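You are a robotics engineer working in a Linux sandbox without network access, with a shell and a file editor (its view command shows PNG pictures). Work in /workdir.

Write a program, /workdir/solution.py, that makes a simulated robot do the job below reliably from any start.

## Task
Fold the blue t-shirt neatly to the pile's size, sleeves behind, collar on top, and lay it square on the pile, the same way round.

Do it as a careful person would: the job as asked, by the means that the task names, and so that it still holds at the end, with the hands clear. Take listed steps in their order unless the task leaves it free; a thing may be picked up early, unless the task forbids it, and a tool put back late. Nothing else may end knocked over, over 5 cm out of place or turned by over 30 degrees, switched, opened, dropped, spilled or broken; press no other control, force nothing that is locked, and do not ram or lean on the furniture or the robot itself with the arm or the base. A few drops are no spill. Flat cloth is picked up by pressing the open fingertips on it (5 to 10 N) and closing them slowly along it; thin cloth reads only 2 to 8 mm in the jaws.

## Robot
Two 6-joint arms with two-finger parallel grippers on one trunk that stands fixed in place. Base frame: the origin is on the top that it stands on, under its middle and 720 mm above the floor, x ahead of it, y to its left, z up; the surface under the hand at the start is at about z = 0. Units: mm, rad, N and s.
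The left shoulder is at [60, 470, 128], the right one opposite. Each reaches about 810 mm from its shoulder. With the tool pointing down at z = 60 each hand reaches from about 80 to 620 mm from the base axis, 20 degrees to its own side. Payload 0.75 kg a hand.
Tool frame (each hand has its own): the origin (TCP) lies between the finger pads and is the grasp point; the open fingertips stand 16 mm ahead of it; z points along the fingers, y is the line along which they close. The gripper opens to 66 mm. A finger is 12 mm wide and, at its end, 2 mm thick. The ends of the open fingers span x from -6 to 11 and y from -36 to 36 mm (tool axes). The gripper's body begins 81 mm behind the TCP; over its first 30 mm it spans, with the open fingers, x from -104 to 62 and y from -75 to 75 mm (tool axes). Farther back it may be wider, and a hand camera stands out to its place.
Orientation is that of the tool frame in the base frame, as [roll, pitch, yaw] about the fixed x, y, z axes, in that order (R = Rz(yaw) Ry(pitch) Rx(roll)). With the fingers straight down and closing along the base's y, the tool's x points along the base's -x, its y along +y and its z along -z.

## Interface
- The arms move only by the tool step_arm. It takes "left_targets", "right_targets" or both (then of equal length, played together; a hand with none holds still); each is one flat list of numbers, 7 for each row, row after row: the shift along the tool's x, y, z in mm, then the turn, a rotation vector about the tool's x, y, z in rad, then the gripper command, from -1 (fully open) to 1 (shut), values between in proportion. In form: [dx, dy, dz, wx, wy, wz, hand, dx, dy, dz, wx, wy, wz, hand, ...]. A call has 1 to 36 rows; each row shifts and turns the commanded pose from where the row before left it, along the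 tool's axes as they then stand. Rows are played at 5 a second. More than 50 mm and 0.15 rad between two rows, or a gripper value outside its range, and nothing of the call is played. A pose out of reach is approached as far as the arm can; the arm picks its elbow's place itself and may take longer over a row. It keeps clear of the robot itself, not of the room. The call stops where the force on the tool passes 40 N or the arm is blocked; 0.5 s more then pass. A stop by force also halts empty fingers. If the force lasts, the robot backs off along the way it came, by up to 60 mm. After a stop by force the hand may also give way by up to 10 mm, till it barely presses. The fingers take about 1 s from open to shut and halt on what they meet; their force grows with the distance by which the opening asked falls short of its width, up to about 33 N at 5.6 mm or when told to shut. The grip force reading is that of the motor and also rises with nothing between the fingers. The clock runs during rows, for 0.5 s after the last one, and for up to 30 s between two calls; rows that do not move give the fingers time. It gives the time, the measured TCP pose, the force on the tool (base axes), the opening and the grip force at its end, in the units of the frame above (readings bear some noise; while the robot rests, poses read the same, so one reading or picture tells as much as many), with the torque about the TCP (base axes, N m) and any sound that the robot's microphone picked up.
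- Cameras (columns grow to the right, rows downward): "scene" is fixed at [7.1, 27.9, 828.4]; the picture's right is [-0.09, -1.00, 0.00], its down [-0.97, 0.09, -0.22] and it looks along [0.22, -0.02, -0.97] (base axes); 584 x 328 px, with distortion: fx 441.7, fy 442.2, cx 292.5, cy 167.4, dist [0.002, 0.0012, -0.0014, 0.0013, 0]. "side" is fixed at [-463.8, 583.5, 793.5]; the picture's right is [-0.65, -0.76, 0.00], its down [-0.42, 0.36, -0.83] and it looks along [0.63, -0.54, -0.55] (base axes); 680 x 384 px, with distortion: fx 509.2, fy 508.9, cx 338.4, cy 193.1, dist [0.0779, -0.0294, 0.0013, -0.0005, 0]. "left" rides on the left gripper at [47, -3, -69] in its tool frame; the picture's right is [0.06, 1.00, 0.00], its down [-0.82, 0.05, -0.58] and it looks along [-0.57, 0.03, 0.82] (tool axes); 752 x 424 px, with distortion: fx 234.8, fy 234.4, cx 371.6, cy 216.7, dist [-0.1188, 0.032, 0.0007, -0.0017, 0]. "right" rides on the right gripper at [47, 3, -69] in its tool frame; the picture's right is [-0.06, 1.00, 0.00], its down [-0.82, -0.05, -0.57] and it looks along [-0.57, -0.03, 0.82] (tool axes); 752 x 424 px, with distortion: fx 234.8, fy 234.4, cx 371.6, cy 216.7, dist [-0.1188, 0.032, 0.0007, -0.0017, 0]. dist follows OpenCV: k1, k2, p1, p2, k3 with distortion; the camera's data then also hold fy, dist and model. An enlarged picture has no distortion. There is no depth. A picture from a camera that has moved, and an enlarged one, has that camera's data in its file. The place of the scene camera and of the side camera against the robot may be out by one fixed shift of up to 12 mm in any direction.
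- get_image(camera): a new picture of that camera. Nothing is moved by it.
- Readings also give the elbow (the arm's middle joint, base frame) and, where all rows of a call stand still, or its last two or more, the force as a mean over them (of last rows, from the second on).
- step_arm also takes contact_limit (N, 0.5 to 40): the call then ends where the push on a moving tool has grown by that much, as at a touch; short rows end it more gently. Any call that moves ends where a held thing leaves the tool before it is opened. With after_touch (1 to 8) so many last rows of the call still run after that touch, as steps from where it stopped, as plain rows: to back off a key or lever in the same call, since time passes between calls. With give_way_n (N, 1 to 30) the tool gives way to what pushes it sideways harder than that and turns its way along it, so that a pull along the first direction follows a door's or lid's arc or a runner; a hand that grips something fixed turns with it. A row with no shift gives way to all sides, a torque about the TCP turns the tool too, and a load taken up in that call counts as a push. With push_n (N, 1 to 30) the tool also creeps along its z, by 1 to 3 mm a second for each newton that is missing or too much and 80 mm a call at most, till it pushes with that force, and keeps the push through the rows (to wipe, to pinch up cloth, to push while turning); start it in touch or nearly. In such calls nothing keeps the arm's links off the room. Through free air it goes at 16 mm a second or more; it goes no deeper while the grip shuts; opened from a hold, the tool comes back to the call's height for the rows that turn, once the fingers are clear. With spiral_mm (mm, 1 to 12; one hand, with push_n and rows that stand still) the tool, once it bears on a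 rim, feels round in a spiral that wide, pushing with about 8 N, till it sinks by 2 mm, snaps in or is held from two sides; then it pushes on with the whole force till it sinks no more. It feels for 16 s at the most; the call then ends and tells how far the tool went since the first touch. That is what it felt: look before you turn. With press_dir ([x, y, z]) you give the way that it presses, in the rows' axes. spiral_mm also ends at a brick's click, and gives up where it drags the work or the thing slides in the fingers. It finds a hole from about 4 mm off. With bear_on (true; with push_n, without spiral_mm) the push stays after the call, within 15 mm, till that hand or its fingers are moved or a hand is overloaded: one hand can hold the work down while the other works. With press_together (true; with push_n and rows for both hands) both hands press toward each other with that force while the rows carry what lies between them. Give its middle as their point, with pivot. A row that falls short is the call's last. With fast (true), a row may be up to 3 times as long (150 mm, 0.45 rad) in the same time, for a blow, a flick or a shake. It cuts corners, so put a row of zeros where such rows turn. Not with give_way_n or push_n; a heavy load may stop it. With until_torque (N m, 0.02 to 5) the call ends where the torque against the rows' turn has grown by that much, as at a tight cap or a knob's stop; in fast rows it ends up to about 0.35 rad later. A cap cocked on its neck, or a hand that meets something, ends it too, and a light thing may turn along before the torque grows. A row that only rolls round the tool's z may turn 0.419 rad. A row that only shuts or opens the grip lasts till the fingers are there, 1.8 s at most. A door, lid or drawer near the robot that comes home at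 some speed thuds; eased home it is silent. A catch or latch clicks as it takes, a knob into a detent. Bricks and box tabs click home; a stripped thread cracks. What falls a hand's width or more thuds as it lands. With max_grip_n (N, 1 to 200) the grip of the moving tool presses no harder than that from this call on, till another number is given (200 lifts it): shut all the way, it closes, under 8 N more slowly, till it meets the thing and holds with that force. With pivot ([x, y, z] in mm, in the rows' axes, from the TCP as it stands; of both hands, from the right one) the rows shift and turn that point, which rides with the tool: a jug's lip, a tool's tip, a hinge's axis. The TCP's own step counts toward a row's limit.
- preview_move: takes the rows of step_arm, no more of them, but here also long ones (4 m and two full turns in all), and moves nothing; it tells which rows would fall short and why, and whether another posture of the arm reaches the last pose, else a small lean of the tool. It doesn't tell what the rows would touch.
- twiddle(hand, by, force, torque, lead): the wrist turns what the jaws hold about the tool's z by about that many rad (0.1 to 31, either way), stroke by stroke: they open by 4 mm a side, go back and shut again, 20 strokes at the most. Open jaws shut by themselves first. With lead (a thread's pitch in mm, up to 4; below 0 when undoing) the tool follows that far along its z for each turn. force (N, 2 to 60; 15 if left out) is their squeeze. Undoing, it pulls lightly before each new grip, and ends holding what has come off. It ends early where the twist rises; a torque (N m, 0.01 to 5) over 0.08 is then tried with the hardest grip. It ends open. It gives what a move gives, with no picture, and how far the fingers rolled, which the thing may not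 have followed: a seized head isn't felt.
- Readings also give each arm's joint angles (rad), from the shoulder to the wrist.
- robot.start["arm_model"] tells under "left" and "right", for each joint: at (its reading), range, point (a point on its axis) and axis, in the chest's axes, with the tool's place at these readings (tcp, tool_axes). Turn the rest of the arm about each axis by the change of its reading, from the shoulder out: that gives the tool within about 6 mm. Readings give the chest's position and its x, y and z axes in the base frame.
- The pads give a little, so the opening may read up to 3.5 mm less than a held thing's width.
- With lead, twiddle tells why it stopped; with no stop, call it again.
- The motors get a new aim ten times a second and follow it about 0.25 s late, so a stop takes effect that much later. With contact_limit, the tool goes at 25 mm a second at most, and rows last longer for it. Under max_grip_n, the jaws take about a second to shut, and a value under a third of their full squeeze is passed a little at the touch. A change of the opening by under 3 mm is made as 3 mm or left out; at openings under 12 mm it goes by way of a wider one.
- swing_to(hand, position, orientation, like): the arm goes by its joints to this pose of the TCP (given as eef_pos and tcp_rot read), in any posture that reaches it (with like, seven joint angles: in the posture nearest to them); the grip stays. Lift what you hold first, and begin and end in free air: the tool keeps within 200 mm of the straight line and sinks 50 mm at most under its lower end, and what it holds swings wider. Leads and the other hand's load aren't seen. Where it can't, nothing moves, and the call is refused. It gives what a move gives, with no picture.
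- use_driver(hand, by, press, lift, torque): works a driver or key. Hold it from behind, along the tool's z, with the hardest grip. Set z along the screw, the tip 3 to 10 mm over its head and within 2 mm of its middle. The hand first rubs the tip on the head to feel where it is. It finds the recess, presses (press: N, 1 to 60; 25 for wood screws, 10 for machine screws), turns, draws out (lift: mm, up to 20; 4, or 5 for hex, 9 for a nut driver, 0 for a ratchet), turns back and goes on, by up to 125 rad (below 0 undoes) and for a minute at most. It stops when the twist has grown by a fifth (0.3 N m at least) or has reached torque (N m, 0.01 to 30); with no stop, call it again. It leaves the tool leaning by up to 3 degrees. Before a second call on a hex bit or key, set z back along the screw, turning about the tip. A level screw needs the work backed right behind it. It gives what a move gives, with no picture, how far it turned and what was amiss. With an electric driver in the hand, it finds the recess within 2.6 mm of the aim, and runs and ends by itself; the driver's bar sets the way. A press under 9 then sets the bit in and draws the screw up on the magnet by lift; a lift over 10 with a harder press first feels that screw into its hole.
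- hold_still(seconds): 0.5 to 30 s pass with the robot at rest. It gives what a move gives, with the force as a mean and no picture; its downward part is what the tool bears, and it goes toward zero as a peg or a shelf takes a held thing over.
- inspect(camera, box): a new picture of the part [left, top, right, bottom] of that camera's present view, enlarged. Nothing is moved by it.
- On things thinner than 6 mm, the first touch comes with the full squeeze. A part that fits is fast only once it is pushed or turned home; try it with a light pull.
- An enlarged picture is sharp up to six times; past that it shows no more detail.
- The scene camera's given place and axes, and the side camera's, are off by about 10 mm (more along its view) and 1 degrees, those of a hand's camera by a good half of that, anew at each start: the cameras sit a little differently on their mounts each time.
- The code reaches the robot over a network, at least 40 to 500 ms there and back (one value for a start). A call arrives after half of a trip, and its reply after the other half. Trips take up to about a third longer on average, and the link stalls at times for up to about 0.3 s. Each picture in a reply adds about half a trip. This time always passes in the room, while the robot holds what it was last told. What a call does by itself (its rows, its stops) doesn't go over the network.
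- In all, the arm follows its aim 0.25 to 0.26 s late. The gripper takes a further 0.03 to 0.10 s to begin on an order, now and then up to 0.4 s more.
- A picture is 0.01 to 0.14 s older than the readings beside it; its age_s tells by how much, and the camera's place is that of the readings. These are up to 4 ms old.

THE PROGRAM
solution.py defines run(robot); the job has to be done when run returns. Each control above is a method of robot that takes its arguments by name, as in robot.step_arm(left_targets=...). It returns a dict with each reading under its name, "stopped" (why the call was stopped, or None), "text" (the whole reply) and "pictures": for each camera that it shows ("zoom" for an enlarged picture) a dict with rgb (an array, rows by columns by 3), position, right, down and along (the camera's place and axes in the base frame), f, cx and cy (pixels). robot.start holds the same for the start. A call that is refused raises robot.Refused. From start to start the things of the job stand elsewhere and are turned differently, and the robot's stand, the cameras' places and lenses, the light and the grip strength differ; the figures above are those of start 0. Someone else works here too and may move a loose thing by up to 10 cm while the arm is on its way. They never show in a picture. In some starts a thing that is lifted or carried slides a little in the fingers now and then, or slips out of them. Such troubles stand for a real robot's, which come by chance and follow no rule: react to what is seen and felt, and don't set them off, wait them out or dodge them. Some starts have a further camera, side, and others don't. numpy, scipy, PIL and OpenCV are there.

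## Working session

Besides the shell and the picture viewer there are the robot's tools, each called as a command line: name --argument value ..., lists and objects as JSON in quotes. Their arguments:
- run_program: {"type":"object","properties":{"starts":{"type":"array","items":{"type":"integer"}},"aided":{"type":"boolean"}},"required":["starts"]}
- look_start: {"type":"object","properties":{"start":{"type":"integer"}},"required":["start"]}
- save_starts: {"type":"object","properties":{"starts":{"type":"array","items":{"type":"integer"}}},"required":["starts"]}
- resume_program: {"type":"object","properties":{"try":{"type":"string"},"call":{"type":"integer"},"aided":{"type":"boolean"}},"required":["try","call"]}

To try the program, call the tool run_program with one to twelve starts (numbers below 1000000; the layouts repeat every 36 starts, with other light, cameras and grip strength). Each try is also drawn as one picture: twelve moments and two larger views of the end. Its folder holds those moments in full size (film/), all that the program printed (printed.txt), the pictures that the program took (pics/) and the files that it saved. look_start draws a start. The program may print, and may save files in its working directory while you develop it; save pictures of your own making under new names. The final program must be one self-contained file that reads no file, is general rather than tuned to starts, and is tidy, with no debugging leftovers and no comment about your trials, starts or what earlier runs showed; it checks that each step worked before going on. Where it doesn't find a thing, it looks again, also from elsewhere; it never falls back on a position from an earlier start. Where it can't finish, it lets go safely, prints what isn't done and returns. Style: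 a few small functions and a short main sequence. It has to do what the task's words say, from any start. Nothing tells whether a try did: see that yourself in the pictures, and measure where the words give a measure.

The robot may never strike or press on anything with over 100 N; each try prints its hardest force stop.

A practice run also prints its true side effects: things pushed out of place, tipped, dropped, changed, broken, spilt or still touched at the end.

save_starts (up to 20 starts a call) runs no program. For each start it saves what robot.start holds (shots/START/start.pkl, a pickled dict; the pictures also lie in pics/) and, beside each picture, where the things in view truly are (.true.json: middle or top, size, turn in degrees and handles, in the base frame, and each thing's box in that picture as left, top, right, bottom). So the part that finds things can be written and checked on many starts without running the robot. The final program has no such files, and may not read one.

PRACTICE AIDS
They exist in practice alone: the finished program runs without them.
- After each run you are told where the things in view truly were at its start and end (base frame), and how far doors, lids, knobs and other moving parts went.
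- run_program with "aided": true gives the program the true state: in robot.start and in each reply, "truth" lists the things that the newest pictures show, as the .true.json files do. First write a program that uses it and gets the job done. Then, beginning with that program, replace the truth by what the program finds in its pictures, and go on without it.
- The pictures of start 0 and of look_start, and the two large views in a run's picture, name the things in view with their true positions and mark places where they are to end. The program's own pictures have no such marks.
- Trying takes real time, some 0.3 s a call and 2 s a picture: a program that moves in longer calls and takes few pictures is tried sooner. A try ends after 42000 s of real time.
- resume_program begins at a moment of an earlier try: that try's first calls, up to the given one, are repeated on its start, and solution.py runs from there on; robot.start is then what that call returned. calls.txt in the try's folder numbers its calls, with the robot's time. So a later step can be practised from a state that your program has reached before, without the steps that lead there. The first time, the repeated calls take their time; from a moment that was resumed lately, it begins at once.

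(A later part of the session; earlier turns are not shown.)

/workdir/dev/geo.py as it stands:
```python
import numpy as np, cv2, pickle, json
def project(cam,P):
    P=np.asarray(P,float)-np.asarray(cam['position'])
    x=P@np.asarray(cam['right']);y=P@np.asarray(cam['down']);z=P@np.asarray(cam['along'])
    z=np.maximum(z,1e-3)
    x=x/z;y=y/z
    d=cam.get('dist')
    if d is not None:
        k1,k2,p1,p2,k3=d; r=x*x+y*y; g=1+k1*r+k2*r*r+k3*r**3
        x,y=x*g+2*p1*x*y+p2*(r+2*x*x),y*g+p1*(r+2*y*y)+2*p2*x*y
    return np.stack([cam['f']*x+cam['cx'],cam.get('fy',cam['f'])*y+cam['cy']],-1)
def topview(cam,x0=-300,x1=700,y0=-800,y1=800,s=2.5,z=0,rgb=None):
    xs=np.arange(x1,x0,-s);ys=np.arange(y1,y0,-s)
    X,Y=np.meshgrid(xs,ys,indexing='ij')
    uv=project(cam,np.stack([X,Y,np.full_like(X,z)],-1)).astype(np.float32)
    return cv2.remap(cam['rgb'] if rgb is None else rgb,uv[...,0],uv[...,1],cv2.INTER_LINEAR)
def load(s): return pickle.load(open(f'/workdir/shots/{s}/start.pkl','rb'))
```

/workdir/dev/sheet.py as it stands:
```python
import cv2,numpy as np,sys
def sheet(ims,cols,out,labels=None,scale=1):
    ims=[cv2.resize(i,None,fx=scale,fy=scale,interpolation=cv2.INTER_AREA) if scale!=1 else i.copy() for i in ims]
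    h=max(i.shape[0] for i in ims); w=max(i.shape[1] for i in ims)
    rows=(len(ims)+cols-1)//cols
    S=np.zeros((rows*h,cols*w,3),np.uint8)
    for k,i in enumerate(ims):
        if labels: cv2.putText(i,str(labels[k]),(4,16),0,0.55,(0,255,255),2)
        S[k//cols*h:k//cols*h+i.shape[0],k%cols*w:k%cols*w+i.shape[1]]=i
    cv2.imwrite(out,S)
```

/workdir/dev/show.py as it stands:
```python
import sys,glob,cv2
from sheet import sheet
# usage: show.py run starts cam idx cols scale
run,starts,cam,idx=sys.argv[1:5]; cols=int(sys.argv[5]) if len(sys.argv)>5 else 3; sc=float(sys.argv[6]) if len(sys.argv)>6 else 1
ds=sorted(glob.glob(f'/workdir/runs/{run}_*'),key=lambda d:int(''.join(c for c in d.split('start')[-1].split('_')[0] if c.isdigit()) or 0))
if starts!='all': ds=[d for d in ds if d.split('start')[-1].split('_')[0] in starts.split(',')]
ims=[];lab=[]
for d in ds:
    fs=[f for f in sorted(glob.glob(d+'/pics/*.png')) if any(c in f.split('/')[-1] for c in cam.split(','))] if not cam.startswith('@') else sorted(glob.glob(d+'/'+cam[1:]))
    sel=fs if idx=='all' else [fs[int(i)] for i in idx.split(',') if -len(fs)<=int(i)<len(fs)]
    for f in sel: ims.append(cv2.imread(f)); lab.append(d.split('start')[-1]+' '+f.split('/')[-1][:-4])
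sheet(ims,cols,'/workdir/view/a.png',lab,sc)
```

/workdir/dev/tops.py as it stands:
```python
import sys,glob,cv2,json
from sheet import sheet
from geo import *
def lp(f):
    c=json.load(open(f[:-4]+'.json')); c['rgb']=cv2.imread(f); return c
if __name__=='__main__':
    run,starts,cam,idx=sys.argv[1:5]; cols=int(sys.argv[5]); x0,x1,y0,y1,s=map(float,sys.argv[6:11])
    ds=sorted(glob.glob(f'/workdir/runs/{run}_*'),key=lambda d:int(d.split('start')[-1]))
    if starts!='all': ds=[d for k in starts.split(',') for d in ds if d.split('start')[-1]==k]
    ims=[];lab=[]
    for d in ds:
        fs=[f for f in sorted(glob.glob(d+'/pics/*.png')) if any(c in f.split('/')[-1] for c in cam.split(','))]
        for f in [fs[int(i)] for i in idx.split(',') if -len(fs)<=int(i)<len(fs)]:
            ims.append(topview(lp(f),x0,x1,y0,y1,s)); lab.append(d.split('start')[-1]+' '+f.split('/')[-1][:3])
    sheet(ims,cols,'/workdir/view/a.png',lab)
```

run_program --starts '[0,2,3,8,12,14,4,9,18,20,26,29]' --aided true

```text
start 0: the program ran to its end; ended at 54 s after 25 calls; force stops 0; side effects: none; picture: runs/008_start0/film.png
truly, at the start (base frame, mm): blue t-shirt middle [229.0, 65.0, 25.0], its own corners (two of the hem, then the upper outer ends) [[196.0, 89.0, 2.0], [222.0, 31.0, 39.0], [220.0, -44.0, 18.0], [208.0, 180.0, 1.0]], the middle of its top edge [329.0, -20.0, 5.0], 23% lying open; folded t-shirt middle [280.0, -223.0, 31.0], turned -78.0 degrees; folded t-shirt middle [290.0, -211.0, 10.0], turned -81.0 degrees
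truly, at the end (base frame, mm): blue t-shirt middle [373.0, 175.0, 11.0], its own corners (two of the hem, then the upper outer ends) [[304.0, 387.0, 2.0], [500.0, 359.0, 22.0], [294.0, 144.0, 20.0], [170.0, 103.0, 23.0]], the middle of its top edge [404.0, 124.0, 6.0], 54% lying open; folded t-shirt middle [280.0, -223.0, 31.0], turned -78.0 degrees; folded t-shirt middle [290.0, -211.0, 10.0], turned -81.0 degrees

start 2: the program ran to its end; ended at 65 s after 25 calls; force stops 0; side effects: none; picture: runs/008_start2/film.png
truly, at the start (base frame, mm): blue t-shirt middle [245.0, 20.0, 25.0], its own corners (two of the hem, then the upper outer ends) [[205.0, 24.0, 2.0], [257.0, -13.0, 39.0], [294.0, -79.0, 18.0], [169.0, 108.0, 1.0]], the middle of its top edge [375.0, -3.0, 5.0], 22% lying open; folded t-shirt middle [219.0, -260.0, 31.0], turned -80.0 degrees; folded t-shirt middle [230.0, -248.0, 10.0], turned -83.0 degrees
truly, at the end (base frame, mm): blue t-shirt middle [370.0, 154.0, 9.0], its own corners (two of the hem, then the upper outer ends) [[328.0, 393.0, 2.0], [518.0, 330.0, 26.0], [322.0, 85.0, 45.0], [146.0, 89.0, 5.0]], the middle of its top edge [378.0, -2.0, 30.0], 64% lying open; folded t-shirt middle [219.0, -260.0, 31.0], turned -80.0 degrees; folded t-shirt middle [230.0, -248.0, 10.0], turned -83.0 degrees

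start 3: the program ran to its end; ended at 58 s after 25 calls; force stops 0; side effects: none; picture: runs/008_start3/film.png
truly, at the start (base frame, mm): blue t-shirt middle [216.0, 14.0, 25.0], its own corners (two of the hem, then the upper outer ends) [[185.0, 40.0, 2.0], [207.0, -20.0, 39.0], [200.0, -94.0, 18.0], [203.0, 130.0, 1.0]], the middle of its top edge [310.0, -77.0, 5.0], 22% lying open; folded t-shirt middle [188.0, -274.0, 31.0], turned -100.0 degrees; folded t-shirt middle [198.0, -277.0, 10.0], turned -103.0 degrees
truly, at the end (base frame, mm): blue t-shirt middle [380.0, 112.0, 10.0], its own corners (two of the hem, then the upper outer ends) [[385.0, 336.0, 2.0], [514.0, 282.0, 36.0], [345.0, 39.0, 47.0], [166.0, 76.0, 6.0]], the middle of its top edge [378.0, 38.0, 6.0], 55% lying open; folded t-shirt middle [188.0, -274.0, 31.0], turned -100.0 degrees; folded t-shirt middle [198.0, -277.0, 10.0], turned -103.0 degrees

start 8: the program ran to its end; ended at 59 s after 26 calls; force stops 0; side effects: none; picture: runs/008_start8/film.png
truly, at the start (base frame, mm): blue t-shirt middle [259.0, 81.0, 25.0], its own corners (two of the hem, then the upper outer ends) [[220.0, 91.0, 2.0], [266.0, 47.0, 39.0], [295.0, -22.0, 18.0], [194.0, 179.0, 1.0]], the middle of its top edge [385.0, 43.0, 5.0], 23% lying open; folded t-shirt middle [224.0, -260.0, 31.0], turned -60.0 degrees; folded t-shirt middle [229.0, -255.0, 10.0], turned -62.0 degrees
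truly, at the end (base frame, mm): blue t-shirt middle [365.0, 178.0, 10.0], its own corners (two of the hem, then the upper outer ends) [[294.0, 388.0, 2.0], [501.0, 363.0, 16.0], [337.0, 84.0, 48.0], [159.0, 105.0, 13.0]], the middle of its top edge [409.0, 154.0, 6.0], 52% lying open; folded t-shirt middle [224.0, -260.0, 31.0], turned -60.0 degrees; folded t-shirt middle [229.0, -255.0, 10.0], turned -62.0 degrees

start 12: the program ran to its end; ended at 58 s after 26 calls; force stops 0; side effects: none; picture: runs/008_start12/film.png
truly, at the start (base frame, mm): blue t-shirt middle [253.0, 76.0, 25.0], its own corners (two of the hem, then the upper outer ends) [[213.0, 73.0, 2.0], [270.0, 45.0, 39.0], [318.0, -13.0, 18.0], [164.0, 151.0, 1.0]], the middle of its top edge [385.0, 76.0, 5.0], 23% lying open; folded t-shirt middle [144.0, -208.0, 31.0], turned -112.0 degrees; folded t-shirt middle [153.0, -204.0, 10.0], turned -115.0 degrees
truly, at the end (base frame, mm): blue t-shirt middle [376.0, 155.0, 9.0], its own corners (two of the hem, then the upper outer ends) [[321.0, 386.0, 2.0], [524.0, 329.0, 14.0], [348.0, 88.0, 50.0], [160.0, 96.0, 5.0]], the middle of its top edge [386.0, 105.0, 5.0], 59% lying open; folded t-shirt middle [144.0, -208.0, 31.0], turned -112.0 degrees; folded t-shirt middle [153.0, -204.0, 10.0], turned -115.0 degrees

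start 14: the program ran to its end; ended at 60 s after 26 calls; force stops 0; side effects: none; picture: runs/008_start14/film.png
truly, at the start (base frame, mm): blue t-shirt middle [200.0, 67.0, 25.0], its own corners (two of the hem, then the upper outer ends) [[171.0, 96.0, 2.0], [188.0, 34.0, 38.0], [176.0, -40.0, 18.0], [196.0, 184.0, 1.0]], the middle of its top edge [287.0, -31.0, 5.0], 22% lying open; folded t-shirt middle [169.0, -223.0, 31.0], turned -71.0 degrees; folded t-shirt middle [178.0, -213.0, 10.0], turned -73.0 degrees
truly, at the end (base frame, mm): blue t-shirt middle [372.0, 117.0, 9.0], its own corners (two of the hem, then the upper outer ends) [[374.0, 352.0, 2.0], [529.0, 287.0, 10.0], [293.0, 109.0, 20.0], [152.0, 78.0, 13.0]], the middle of its top edge [333.0, -34.0, 41.0], 62% lying open; folded t-shirt middle [169.0, -223.0, 31.0], turned -71.0 degrees; folded t-shirt middle [178.0, -213.0, 10.0], turned -73.0 degrees

start 4: the program ran to its end; ended at 60 s after 25 calls; force stops 0; side effects: none; picture: runs/008_start4/film.png
truly, at the start (base frame, mm): blue t-shirt middle [202.0, -61.0, 25.0], its own corners (two of the hem, then the upper outer ends) [[240.0, -75.0, 2.0], [199.0, -27.0, 39.0], [178.0, 46.0, 18.0], [255.0, -166.0, 1.0]], the middle of its top edge [82.0, -9.0, 5.0], 22% lying open; folded t-shirt middle [163.0, 210.0, 31.0], turned 91.0 degrees
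truly, at the end (base frame, mm): blue t-shirt middle [257.0, -135.0, 5.0], its own corners (two of the hem, then the upper outer ends) [[447.0, -304.0, 2.0], [237.0, -373.0, 17.0], [246.0, -55.0, 11.0], [421.0, 39.0, 1.0]], the middle of its top edge [161.0, 36.0, 2.0], 75% lying open; folded t-shirt middle [163.0, 210.0, 31.0], turned 91.0 degrees; folded t-shirt middle [153.0, 206.0, 10.0], turned 88.0 degrees

start 9: the program ran to its end; ended at 58 s after 25 calls; force stops 0; side effects: none; picture: runs/008_start9/film.png
truly, at the start (base frame, mm): blue t-shirt middle [189.0, -71.0, 25.0], its own corners (two of the hem, then the upper outer ends) [[225.0, -91.0, 2.0], [192.0, -36.0, 39.0], [183.0, 38.0, 18.0], [225.0, -182.0, 1.0]], the middle of its top edge [79.0, -1.0, 5.0], 23% lying open; folded t-shirt middle [170.0, 185.0, 31.0], turned 89.0 degrees; folded t-shirt middle [160.0, 183.0, 10.0], turned 87.0 degrees
truly, at the end (base frame, mm): blue t-shirt middle [240.0, -126.0, 6.0], its own corners (two of the hem, then the upper outer ends) [[437.0, -276.0, 3.0], [235.0, -368.0, 14.0], [247.0, -64.0, 6.0], [383.0, 48.0, 1.0]], the middle of its top edge [125.0, 36.0, 2.0], 73% lying open; folded t-shirt middle [170.0, 185.0, 31.0], turned 89.0 degrees; folded t-shirt middle [160.0, 183.0, 10.0], turned 87.0 degrees

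start 18: the program ran to its end; ended at 68 s after 25 calls; force stops 0; side effects: none; picture: runs/008_start18/film.png
truly, at the start (base frame, mm): blue t-shirt middle [160.0, -99.0, 25.0], its own corners (two of the hem, then the upper outer ends) [[193.0, -123.0, 2.0], [167.0, -65.0, 39.0], [168.0, 10.0, 18.0], [181.0, -214.0, 1.0]], the middle of its top edge [60.0, -15.0, 5.0], 23% lying open; folded t-shirt middle [213.0, 203.0, 31.0], turned 118.0 degrees; folded t-shirt middle [207.0, 199.0, 10.0], turned 115.0 degrees
truly, at the end (base frame, mm): blue t-shirt middle [252.0, -182.0, 7.0], its own corners (two of the hem, then the upper outer ends) [[341.0, -271.0, 1.0], [224.0, -379.0, 16.0], [230.0, -60.0, 13.0], [410.0, -37.0, -15.0]], the middle of its top edge [164.0, -7.0, 2.0], 66% lying open; folded t-shirt middle [213.0, 203.0, 31.0], turned 118.0 degrees; folded t-shirt middle [207.0, 199.0, 10.0], turned 115.0 degrees

start 20: the program ran to its end; ended at 55 s after 26 calls; force stops 0; side effects: none; picture: runs/008_start20/film.png
truly, at the start (base frame, mm): blue t-shirt middle [230.0, -15.0, 25.0], its own corners (two of the hem, then the upper outer ends) [[266.0, -33.0, 2.0], [231.0, 20.0, 39.0], [221.0, 94.0, 18.0], [269.0, -125.0, 1.0]], the middle of its top edge [117.0, 52.0, 5.0], 23% lying open; folded t-shirt middle [230.0, 285.0, 31.0], turned 103.0 degrees; folded t-shirt middle [220.0, 273.0, 10.0], turned 101.0 degrees
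truly, at the end (base frame, mm): blue t-shirt middle [224.0, -144.0, 10.0], its own corners (two of the hem, then the upper outer ends) [[411.0, -284.0, 8.0], [228.0, -365.0, 5.0], [243.0, -85.0, 14.0], [337.0, 17.0, 15.0]], the middle of its top edge [189.0, -132.0, 6.0], 58% lying open; folded t-shirt middle [230.0, 285.0, 31.0], turned 103.0 degrees; folded t-shirt middle [220.0, 273.0, 10.0], turned 101.0 degrees

start 26: the program ran to its end; ended at 70 s after 26 calls; force stops 0; side effects: none; picture: runs/008_start26/film.png
truly, at the start (base frame, mm): blue t-shirt middle [175.0, -92.0, 25.0], its own corners (two of the hem, then the upper outer ends) [[206.0, -119.0, 2.0], [185.0, -59.0, 39.0], [193.0, 16.0, 18.0], [186.0, -209.0, 1.0]], the middle of its top edge [82.0, 0.0, 5.0], 22% lying open; folded t-shirt middle [235.0, 181.0, 31.0], turned 83.0 degrees; folded t-shirt middle [225.0, 184.0, 10.0], turned 81.0 degrees
truly, at the end (base frame, mm): blue t-shirt middle [226.0, -131.0, 9.0], its own corners (two of the hem, then the upper outer ends) [[425.0, -255.0, 2.0], [237.0, -372.0, 7.0], [251.0, -68.0, 6.0], [337.0, 47.0, 12.0]], the middle of its top edge [185.0, -99.0, 6.0], 61% lying open; folded t-shirt middle [235.0, 181.0, 31.0], turned 83.0 degrees; folded t-shirt middle [225.0, 184.0, 10.0], turned 81.0 degrees

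start 29: the program ran to its end; ended at 65 s after 26 calls; force stops 0; side effects: none; picture: runs/008_start29/film.png
truly, at the start (base frame, mm): blue t-shirt middle [203.0, -7.0, 25.0], its own corners (two of the hem, then the upper outer ends) [[240.0, -23.0, 2.0], [202.0, 28.0, 39.0], [186.0, 101.0, 18.0], [249.0, -114.0, 1.0]], the middle of its top edge [86.0, 52.0, 5.0], 23% lying open; folded t-shirt middle [243.0, 286.0, 31.0], turned 114.0 degrees; folded t-shirt middle [235.0, 279.0, 10.0], turned 112.0 degrees
truly, at the end (base frame, mm): blue t-shirt middle [205.0, -142.0, 11.0], its own corners (two of the hem, then the upper outer ends) [[391.0, -223.0, 2.0], [216.0, -385.0, 9.0], [237.0, -74.0, 5.0], [220.0, 35.0, 6.0]], the middle of its top edge [138.0, -113.0, 13.0], 52% lying open; folded t-shirt middle [243.0, 286.0, 31.0], turned 114.0 degrees; folded t-shirt middle [235.0, 279.0, 10.0], turned 112.0 degrees
```

```bash
cd /workdir/dev; python3 tops.py 008 0,2,3,8,12,14,4,9,18,20,26,29 scene -1 4 0 620 -450 450 2.4
```

```text
(no output)
```

View /workdir/view/a.png

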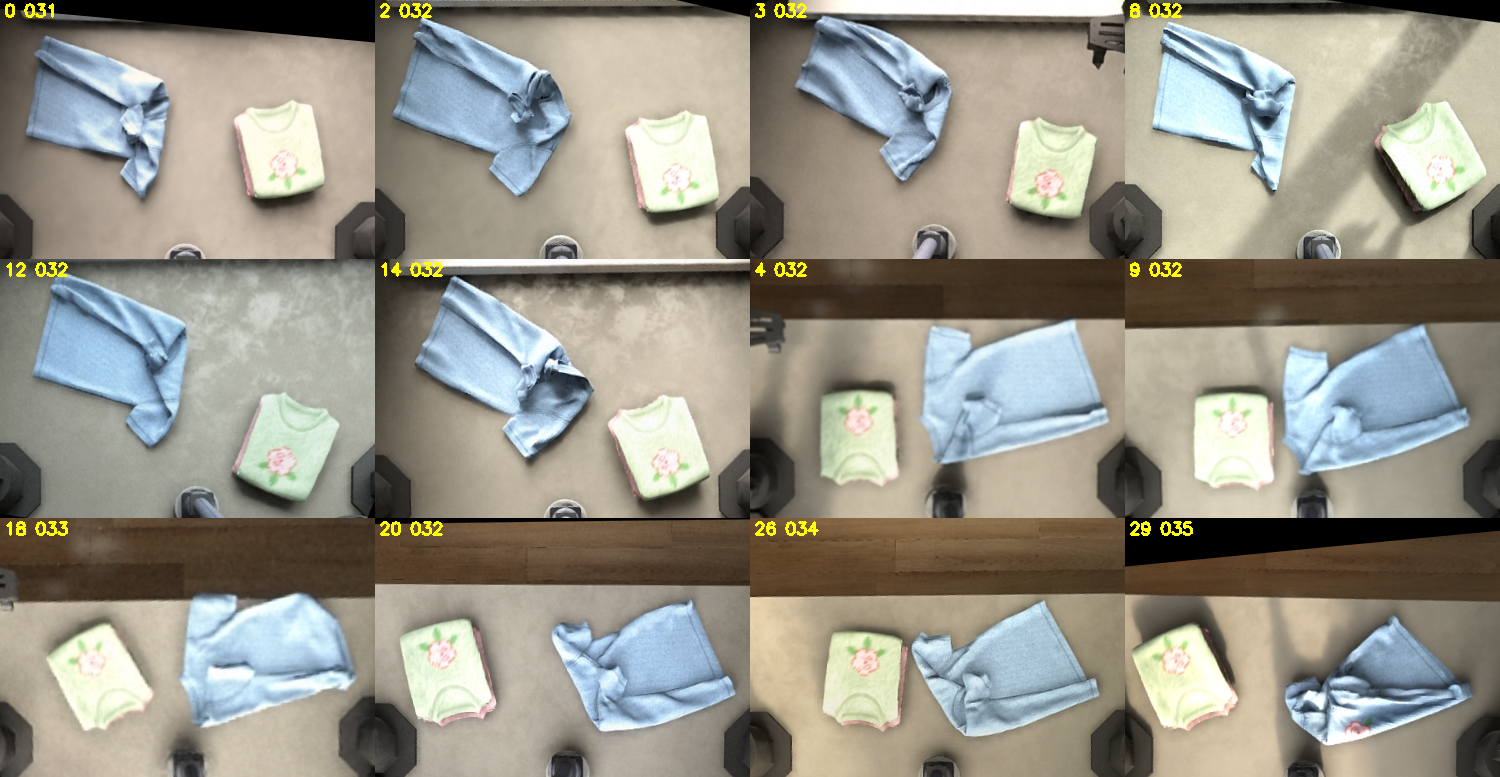

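```bash
cd /workdir/dev; python3 show.py 008 0,2,4,9,20,26 scene 0,1,2 3 0.85; for s in 0 2 3 8 12 14 4 9 18 20 26 29; do echo $s; grep -E 'TRUTH|TEXT' ../runs/008_start$s/log.txt | cut -c1-170 | head -3; done
```

```text
0
    TRUTH [[349.0, 301.0, 8.0], [395.0, -6.0, 2.0], [186.0, -103.0, 124.0], [233.0, 311.0, 4.0]] neck [220.  77.   6.] open 0.52 top 152.0 {}
    TRUTH [[308.0, 244.0, 269.0], [268.0, 271.0, 542.0], [272.0, 3.0, 427.0], [237.0, 226.0, 57.0]] neck [225.  96. 250.] open 0.15 top 559.0 {}
    TRUTH [[61.0, 392.0, 186.0], [56.0, 348.0, 466.0], [52.0, 53.0, 496.0], [-19.0, 125.0, 64.0]] neck [  5. 134. 302.] open 0.13 top 510.0 {}
2
    TRUTH [[285.0, 332.0, 4.0], [402.0, 46.0, 2.0], [192.0, -98.0, 118.0], [212.0, 289.0, 15.0]] neck [227.  60.   6.] open 0.49 top 143.0 {}
    TRUTH [[310.0, 282.0, 266.0], [269.0, 276.0, 545.0], [275.0, 6.0, 417.0], [272.0, 238.0, 53.0]] neck [236.  45. 224.] open 0.12 top 562.0 {}
    TRUTH [[95.0, 342.0, 218.0], [53.0, 288.0, 494.0], [60.0, -1.0, 474.0], [-13.0, 81.0, 51.0]] neck [-15. -12. 297.] open 0.18 top 514.0 {}
3
    TRUTH [[345.0, 296.0, 13.0], [406.0, 5.0, 2.0], [188.0, -104.0, 121.0], [205.0, 305.0, 14.0]] neck [220.  75.   6.] open 0.53 top 148.0 {}
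    TRUTH [[317.0, 241.0, 271.0], [272.0, 275.0, 543.0], [276.0, 5.0, 422.0], [233.0, 234.0, 78.0]] neck [205.  62. 243.] open 0.16 top 558.0 {}
    TRUTH [[110.0, 207.0, 246.0], [55.0, 219.0, 512.0], [57.0, -75.0, 463.0], [21.0, 69.0, 67.0]] neck [-36. -10. 285.] open 0.15 top 528.0 {}
8
    TRUTH [[337.0, 299.0, 2.0], [332.0, -17.0, 2.0], [184.0, -97.0, 122.0], [220.0, 314.0, 9.0]] neck [217.  79.  19.] open 0.46 top 156.0 {}
    TRUTH [[307.0, 290.0, 256.0], [263.0, 275.0, 542.0], [271.0, 15.0, 425.0], [252.0, 214.0, 52.0]] neck [211.  57. 241.] open 0.14 top 556.0 {}
    TRUTH [[64.0, 384.0, 175.0], [56.0, 353.0, 466.0], [46.0, 67.0, 492.0], [-13.0, 108.0, 68.0]] neck [ 26. 160. 312.] open 0.11 top 507.0 {}
12
    TRUTH [[290.0, 340.0, 6.0], [394.0, 52.0, 4.0], [192.0, -92.0, 114.0], [220.0, 309.0, 17.0]] neck [218.  83.   6.] open 0.49 top 137.0 {}
    TRUTH [[296.0, 267.0, 276.0], [265.0, 278.0, 550.0], [272.0, 12.0, 409.0], [243.0, 256.0, 90.0]] neck [235.  51. 229.] open 0.13 top 568.0 {}
    TRUTH [[111.0, 269.0, 231.0], [40.0, 287.0, 497.0], [52.0, 7.0, 476.0], [28.0, 111.0, 65.0]] neck [-30.  13. 293.] open 0.14 top 520.0 {}
14
    TRUTH [[345.0, 291.0, 9.0], [405.0, -2.0, 2.0], [191.0, -104.0, 122.0], [205.0, 300.0, 19.0]] neck [219.  77.   6.] open 0.52 top 151.0 {}
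    TRUTH [[320.0, 261.0, 268.0], [266.0, 278.0, 540.0], [278.0, 4.0, 422.0], [231.0, 230.0, 58.0]] neck [218.  44. 229.] open 0.16 top 552.0 {}
    TRUTH [[117.0, 245.0, 244.0], [55.0, 228.0, 511.0], [64.0, -74.0, 466.0], [8.0, 60.0, 57.0]] neck [ 11. -70. 283.] open 0.15 top 524.0 {}
4
    TRUTH [[377.0, 304.0, 2.0], [411.0, 3.0, 4.0], [194.0, -90.0, 130.0], [189.0, 309.0, 10.0]] neck [149.  69.   2.] open 0.58 top 146.0 {}
    TRUTH [[333.0, 249.0, 267.0], [268.0, 275.0, 548.0], [251.0, 3.0, 415.0], [242.0, 251.0, 53.0]] neck [269.  39. 192.] open 0.14 top 559.0 {}
    TRUTH [[664.0, 238.0, 167.0], [600.0, 209.0, 458.0], [481.0, -66.0, 499.0], [534.0, -54.0, 43.0]] neck [ 544. -122.  294.] open 0.17 top 509.0 {}
9
    TRUTH [[335.0, 316.0, 2.0], [408.0, 22.0, 6.0], [195.0, -100.0, 127.0], [198.0, 292.0, 17.0]] neck [148.  55.   2.] open 0.52 top 149.0 {}
    TRUTH [[303.0, 296.0, 257.0], [270.0, 274.0, 538.0], [265.0, -4.0, 420.0], [253.0, 236.0, 54.0]] neck [261.  28. 200.] open 0.13 top 554.0 {}
    TRUTH [[666.0, 163.0, 198.0], [611.0, 120.0, 480.0], [453.0, -142.0, 500.0], [465.0, -66.0, 48.0]] neck [ 496. -167.  286.] open 0.14 top 509.0 {}
18
    TRUTH [[386.0, 334.0, 2.0], [408.0, 31.0, -68.0], [192.0, -91.0, 115.0], [208.0, 313.0, 12.0]] neck [149.  75.   2.] open 0.62 top 138.0 {}
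    TRUTH [[306.0, 293.0, 266.0], [302.0, 273.0, 490.0], [259.0, 9.0, 404.0], [208.0, 285.0, 119.0]] neck [237.  99. 223.] open 0.14 top 553.0 {}
    TRUTH [[603.0, 37.0, 228.0], [627.0, 36.0, 459.0], [402.0, -181.0, 468.0], [515.0, -23.0, 90.0]] neck [ 403. -136.  257.] open 0.14 top 518.0 {}
20
    TRUTH [[338.0, 274.0, 5.0], [385.0, -24.0, 2.0], [193.0, -96.0, 121.0], [180.0, 308.0, 19.0]] neck [161.  60.   2.] open 0.49 top 159.0 {}
    TRUTH [[316.0, 273.0, 265.0], [266.0, 276.0, 539.0], [280.0, 26.0, 433.0], [243.0, 224.0, 69.0]] neck [280.  27. 221.] open 0.16 top 556.0 {}
    TRUTH [[665.0, 176.0, 173.0], [612.0, 216.0, 444.0], [499.0, -71.0, 540.0], [489.0, -65.0, 99.0]] neck [570. -73. 340.] open 0.17 top 544.0 {}
26
    TRUTH [[355.0, 294.0, 2.0], [423.0, -18.0, 6.0], [191.0, -109.0, 125.0], [181.0, 301.0, 15.0]] neck [170.  55.   2.] open 0.55 top 160.0 {}
    TRUTH [[343.0, 208.0, 269.0], [274.0, 277.0, 539.0], [281.0, 9.0, 434.0], [252.0, 244.0, 69.0]] neck [272.  39. 217.] open 0.13 top 557.0 {}
    TRUTH [[648.0, 130.0, 193.0], [613.0, 114.0, 481.0], [466.0, -146.0, 522.0], [473.0, -95.0, 75.0]] neck [ 519. -157.  315.] open 0.14 top 529.0 {}
29
    TEXT stopped in row 15 (right hand): the held thing left the tool; the commanded pose is now the measured one
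    TRUTH [[333.0, 2.0, 2.0], [351.0, -99.0, 2.0], [191.0, -98.0, 114.0], [321.0, -70.0, 4.0]] neck [ 198. -113.   27.] open 0.23 top 157.0 {}
    TRUTH [[227.0, 302.0, 274.0], [283.0, 272.0, 520.0], [272.0, 26.0, 432.0], [256.0, 152.0, 123.0]] neck [307.  18. 322.] open 0.14 top 566.0 {}
```

View /workdir/view/a.png

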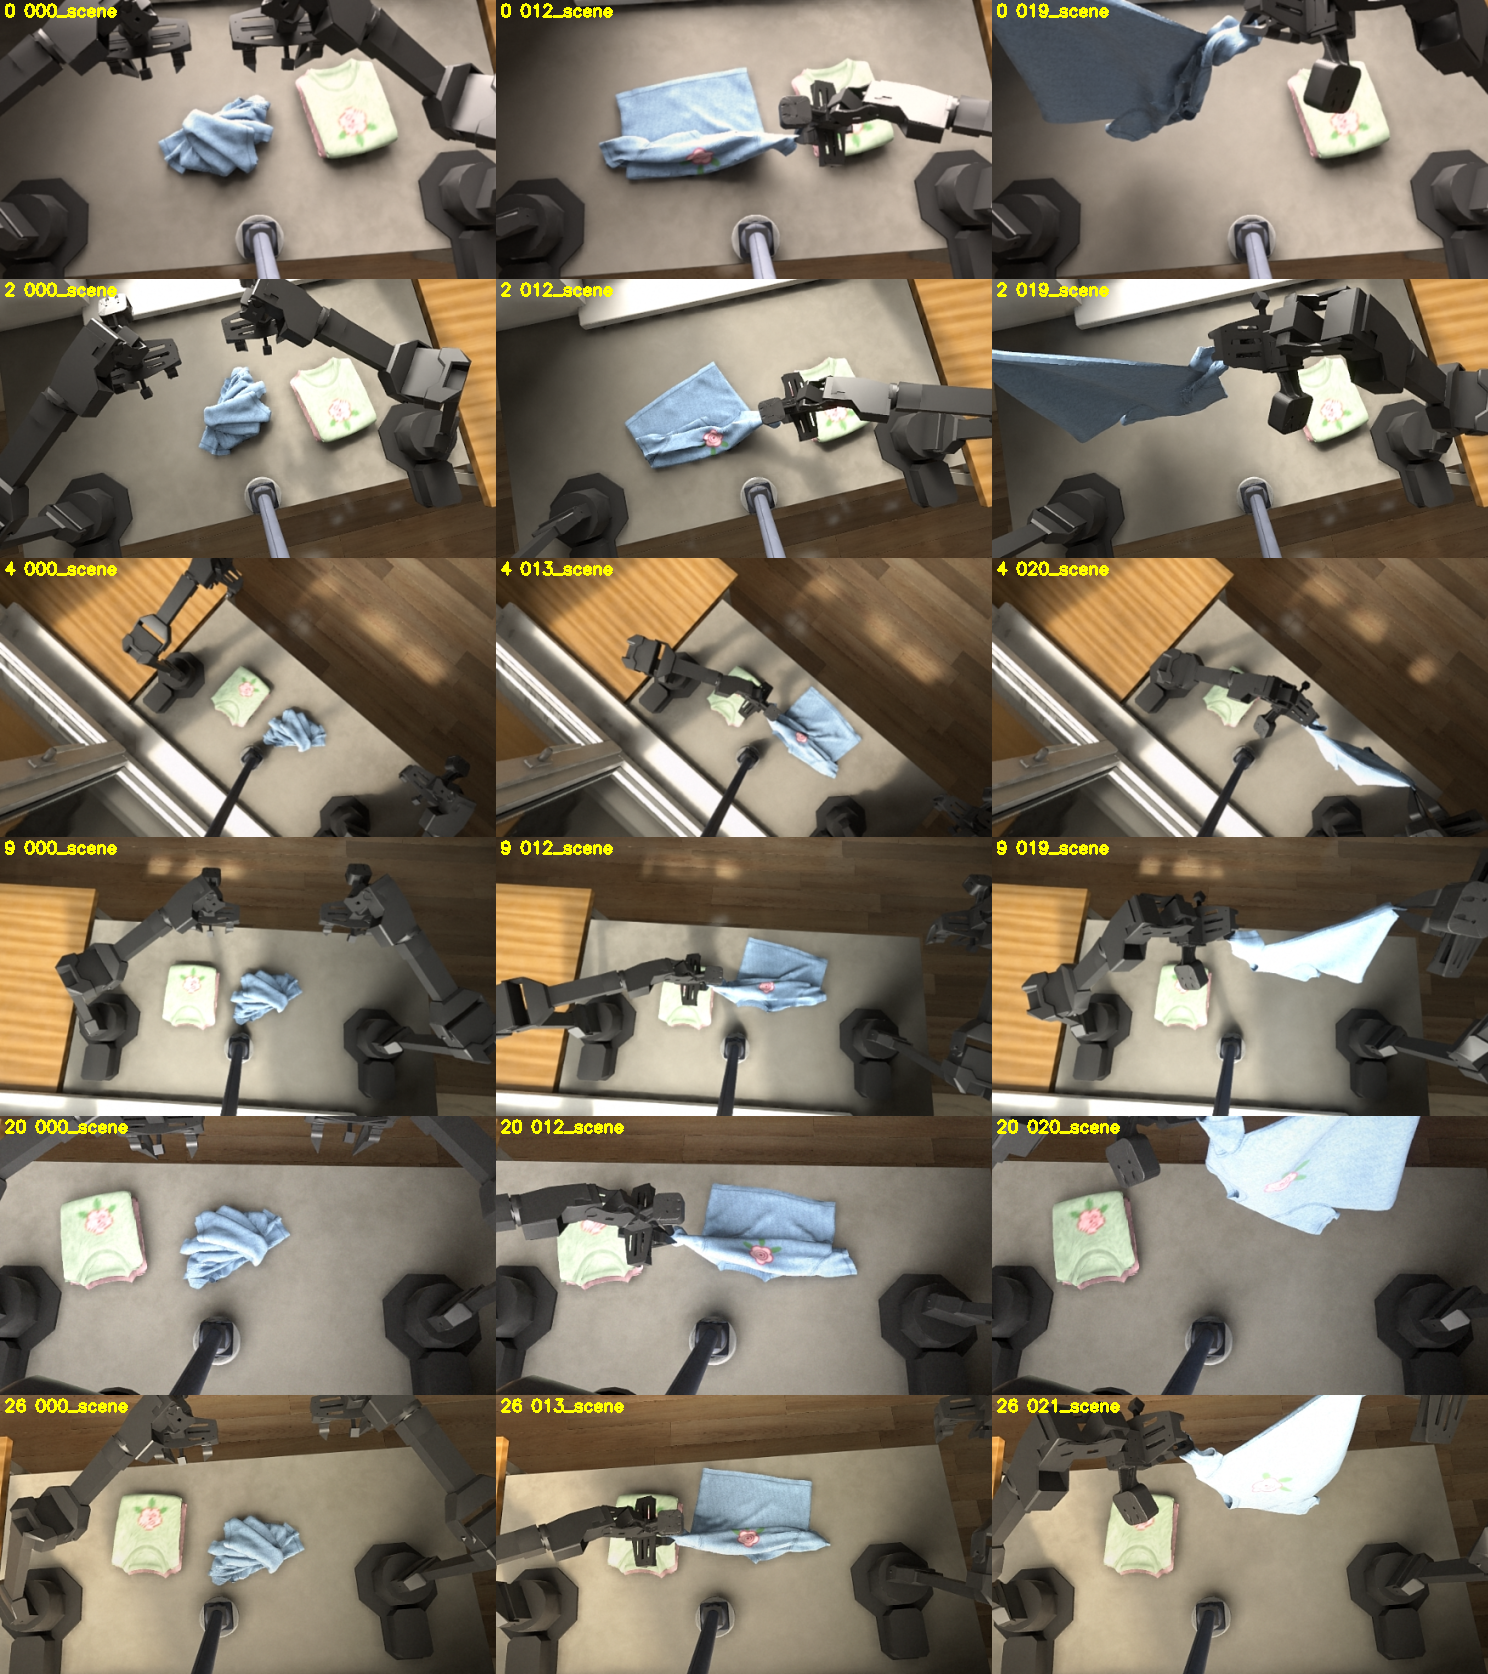

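```bash
cd /workdir/dev; ls ../runs/008_start*/pics/*side.png | sed 's/.*runs.//' | tr '\n' ' '; python3 show.py 008 all side 2,3 3 0.74
```

```text
008_start0/pics/000_side.png 008_start0/pics/013_side.png 008_start0/pics/020_side.png 008_start0/pics/023_side.png 008_start0/pics/032_side.png 008_start12/pics/000_side.png 008_start12/pics/013_side.png 008_start12/pics/021_side.png 008_start12/pics/024_side.png 008_start12/pics/033_side.png 008_start14/pics/000_side.png 008_start14/pics/013_side.png 008_start14/pics/021_side.png 008_start14/pics/024_side.png 008_start14/pics/033_side.png 008_start18/pics/000_side.png 008_start18/pics/014_side.png 008_start18/pics/021_side.png 008_start18/pics/024_side.png 008_start18/pics/034_side.png 008_start2/pics/000_side.png 008_start2/pics/013_side.png 008_start2/pics/020_side.png 008_start2/pics/023_side.png 008_start2/pics/033_side.png 008_start20/pics/000_side.png 008_start20/pics/013_side.png 008_start20/pics/021_side.png 008_start20/pics/024_side.png 008_start20/pics/033_side.png 008_start26/pics/000_side.png 008_start26/pics/014_side.png 008_start26/pics/022_side.png 008_start26/pics/025_side.png 008_start26/pics/035_side.png 008_start29/pics/000_side.png 008_start29/pics/014_side.png 008_start29/pics/023_side.png 008_start29/pics/026_side.png 008_start29/pics/036_side.png 008_start3/pics/000_side.png 008_start3/pics/013_side.png 008_start3/pics/020_side.png 008_start3/pics/023_side.png 008_start3/pics/033_side.png 008_start4/pics/000_side.png 008_start4/pics/014_side.png 008_start4/pics/021_side.png 008_start4/pics/024_side.png 008_start4/pics/033_side.png 008_start8/pics/000_side.png 008_start8/pics/013_side.png 008_start8/pics/021_side.png 008_start8/pics/024_side.png 008_start8/pics/033_side.png 008_start9/pics/000_side.png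 008_start9/pics/013_side.png 008_start9/pics/020_side.png 008_start9/pics/023_side.png 008_start9/pics/033_side.png 
```

View /workdir/view/a.png

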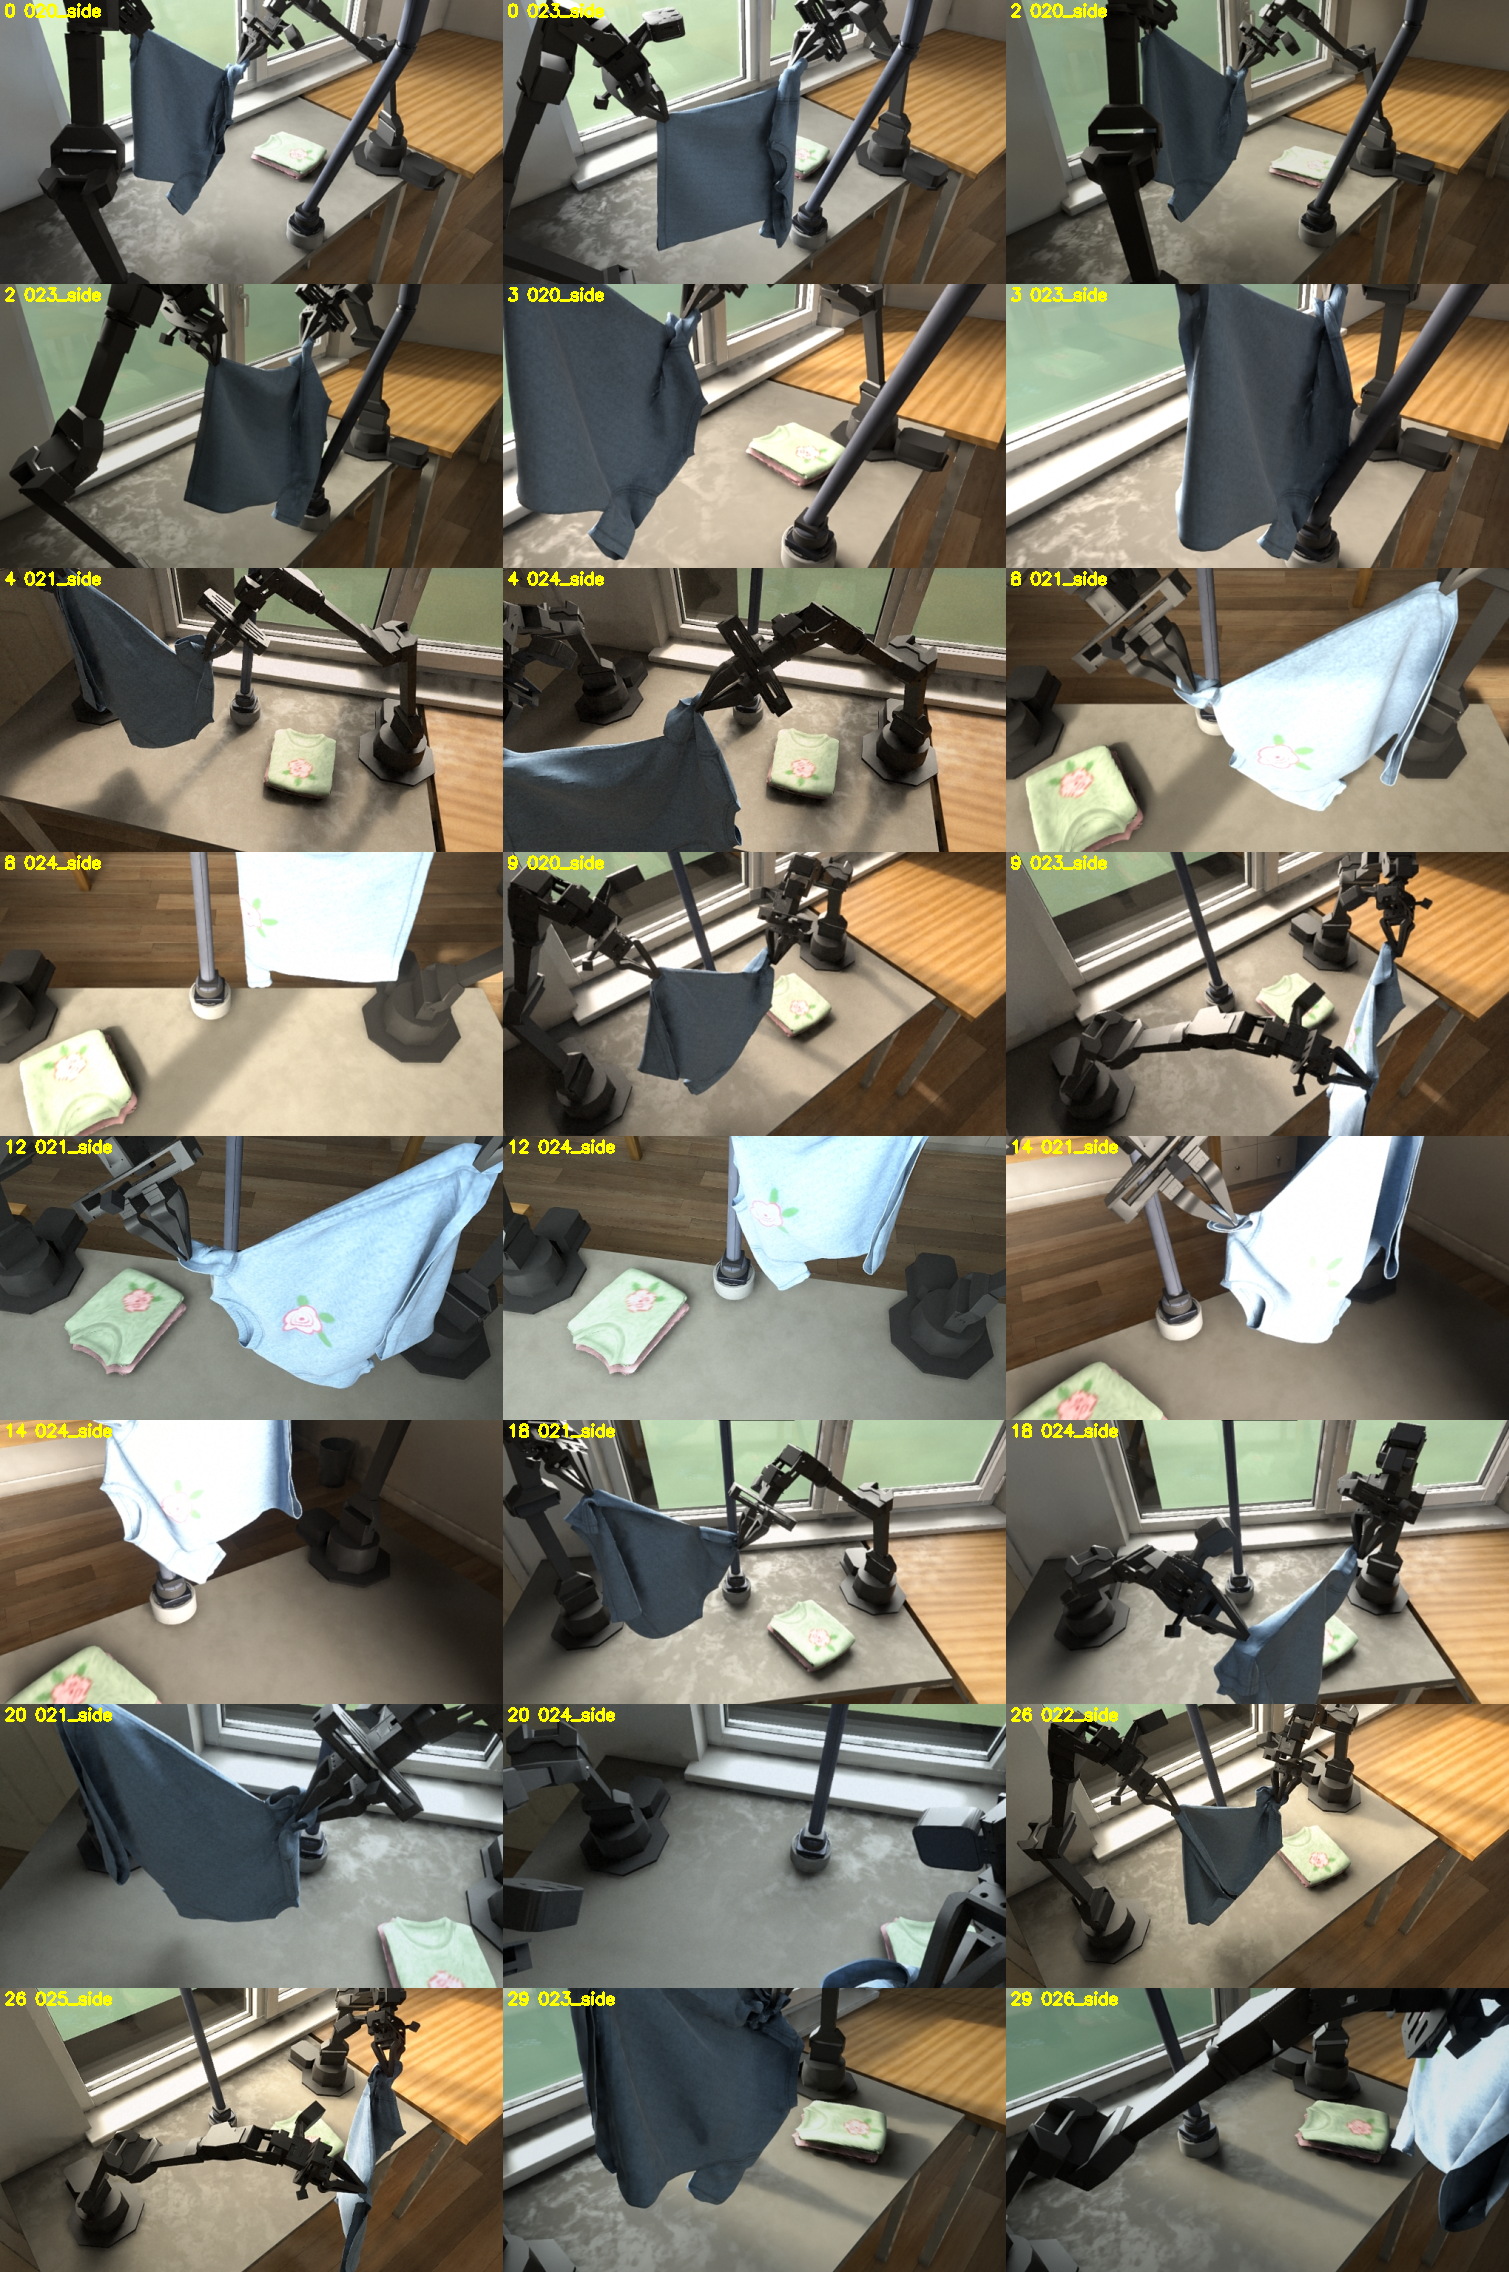

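```bash
cd /workdir/dev; python3 tops.py 008 9,2 scene -1 2 40 560 -420 420 1.1
```

```text
(no output)
```

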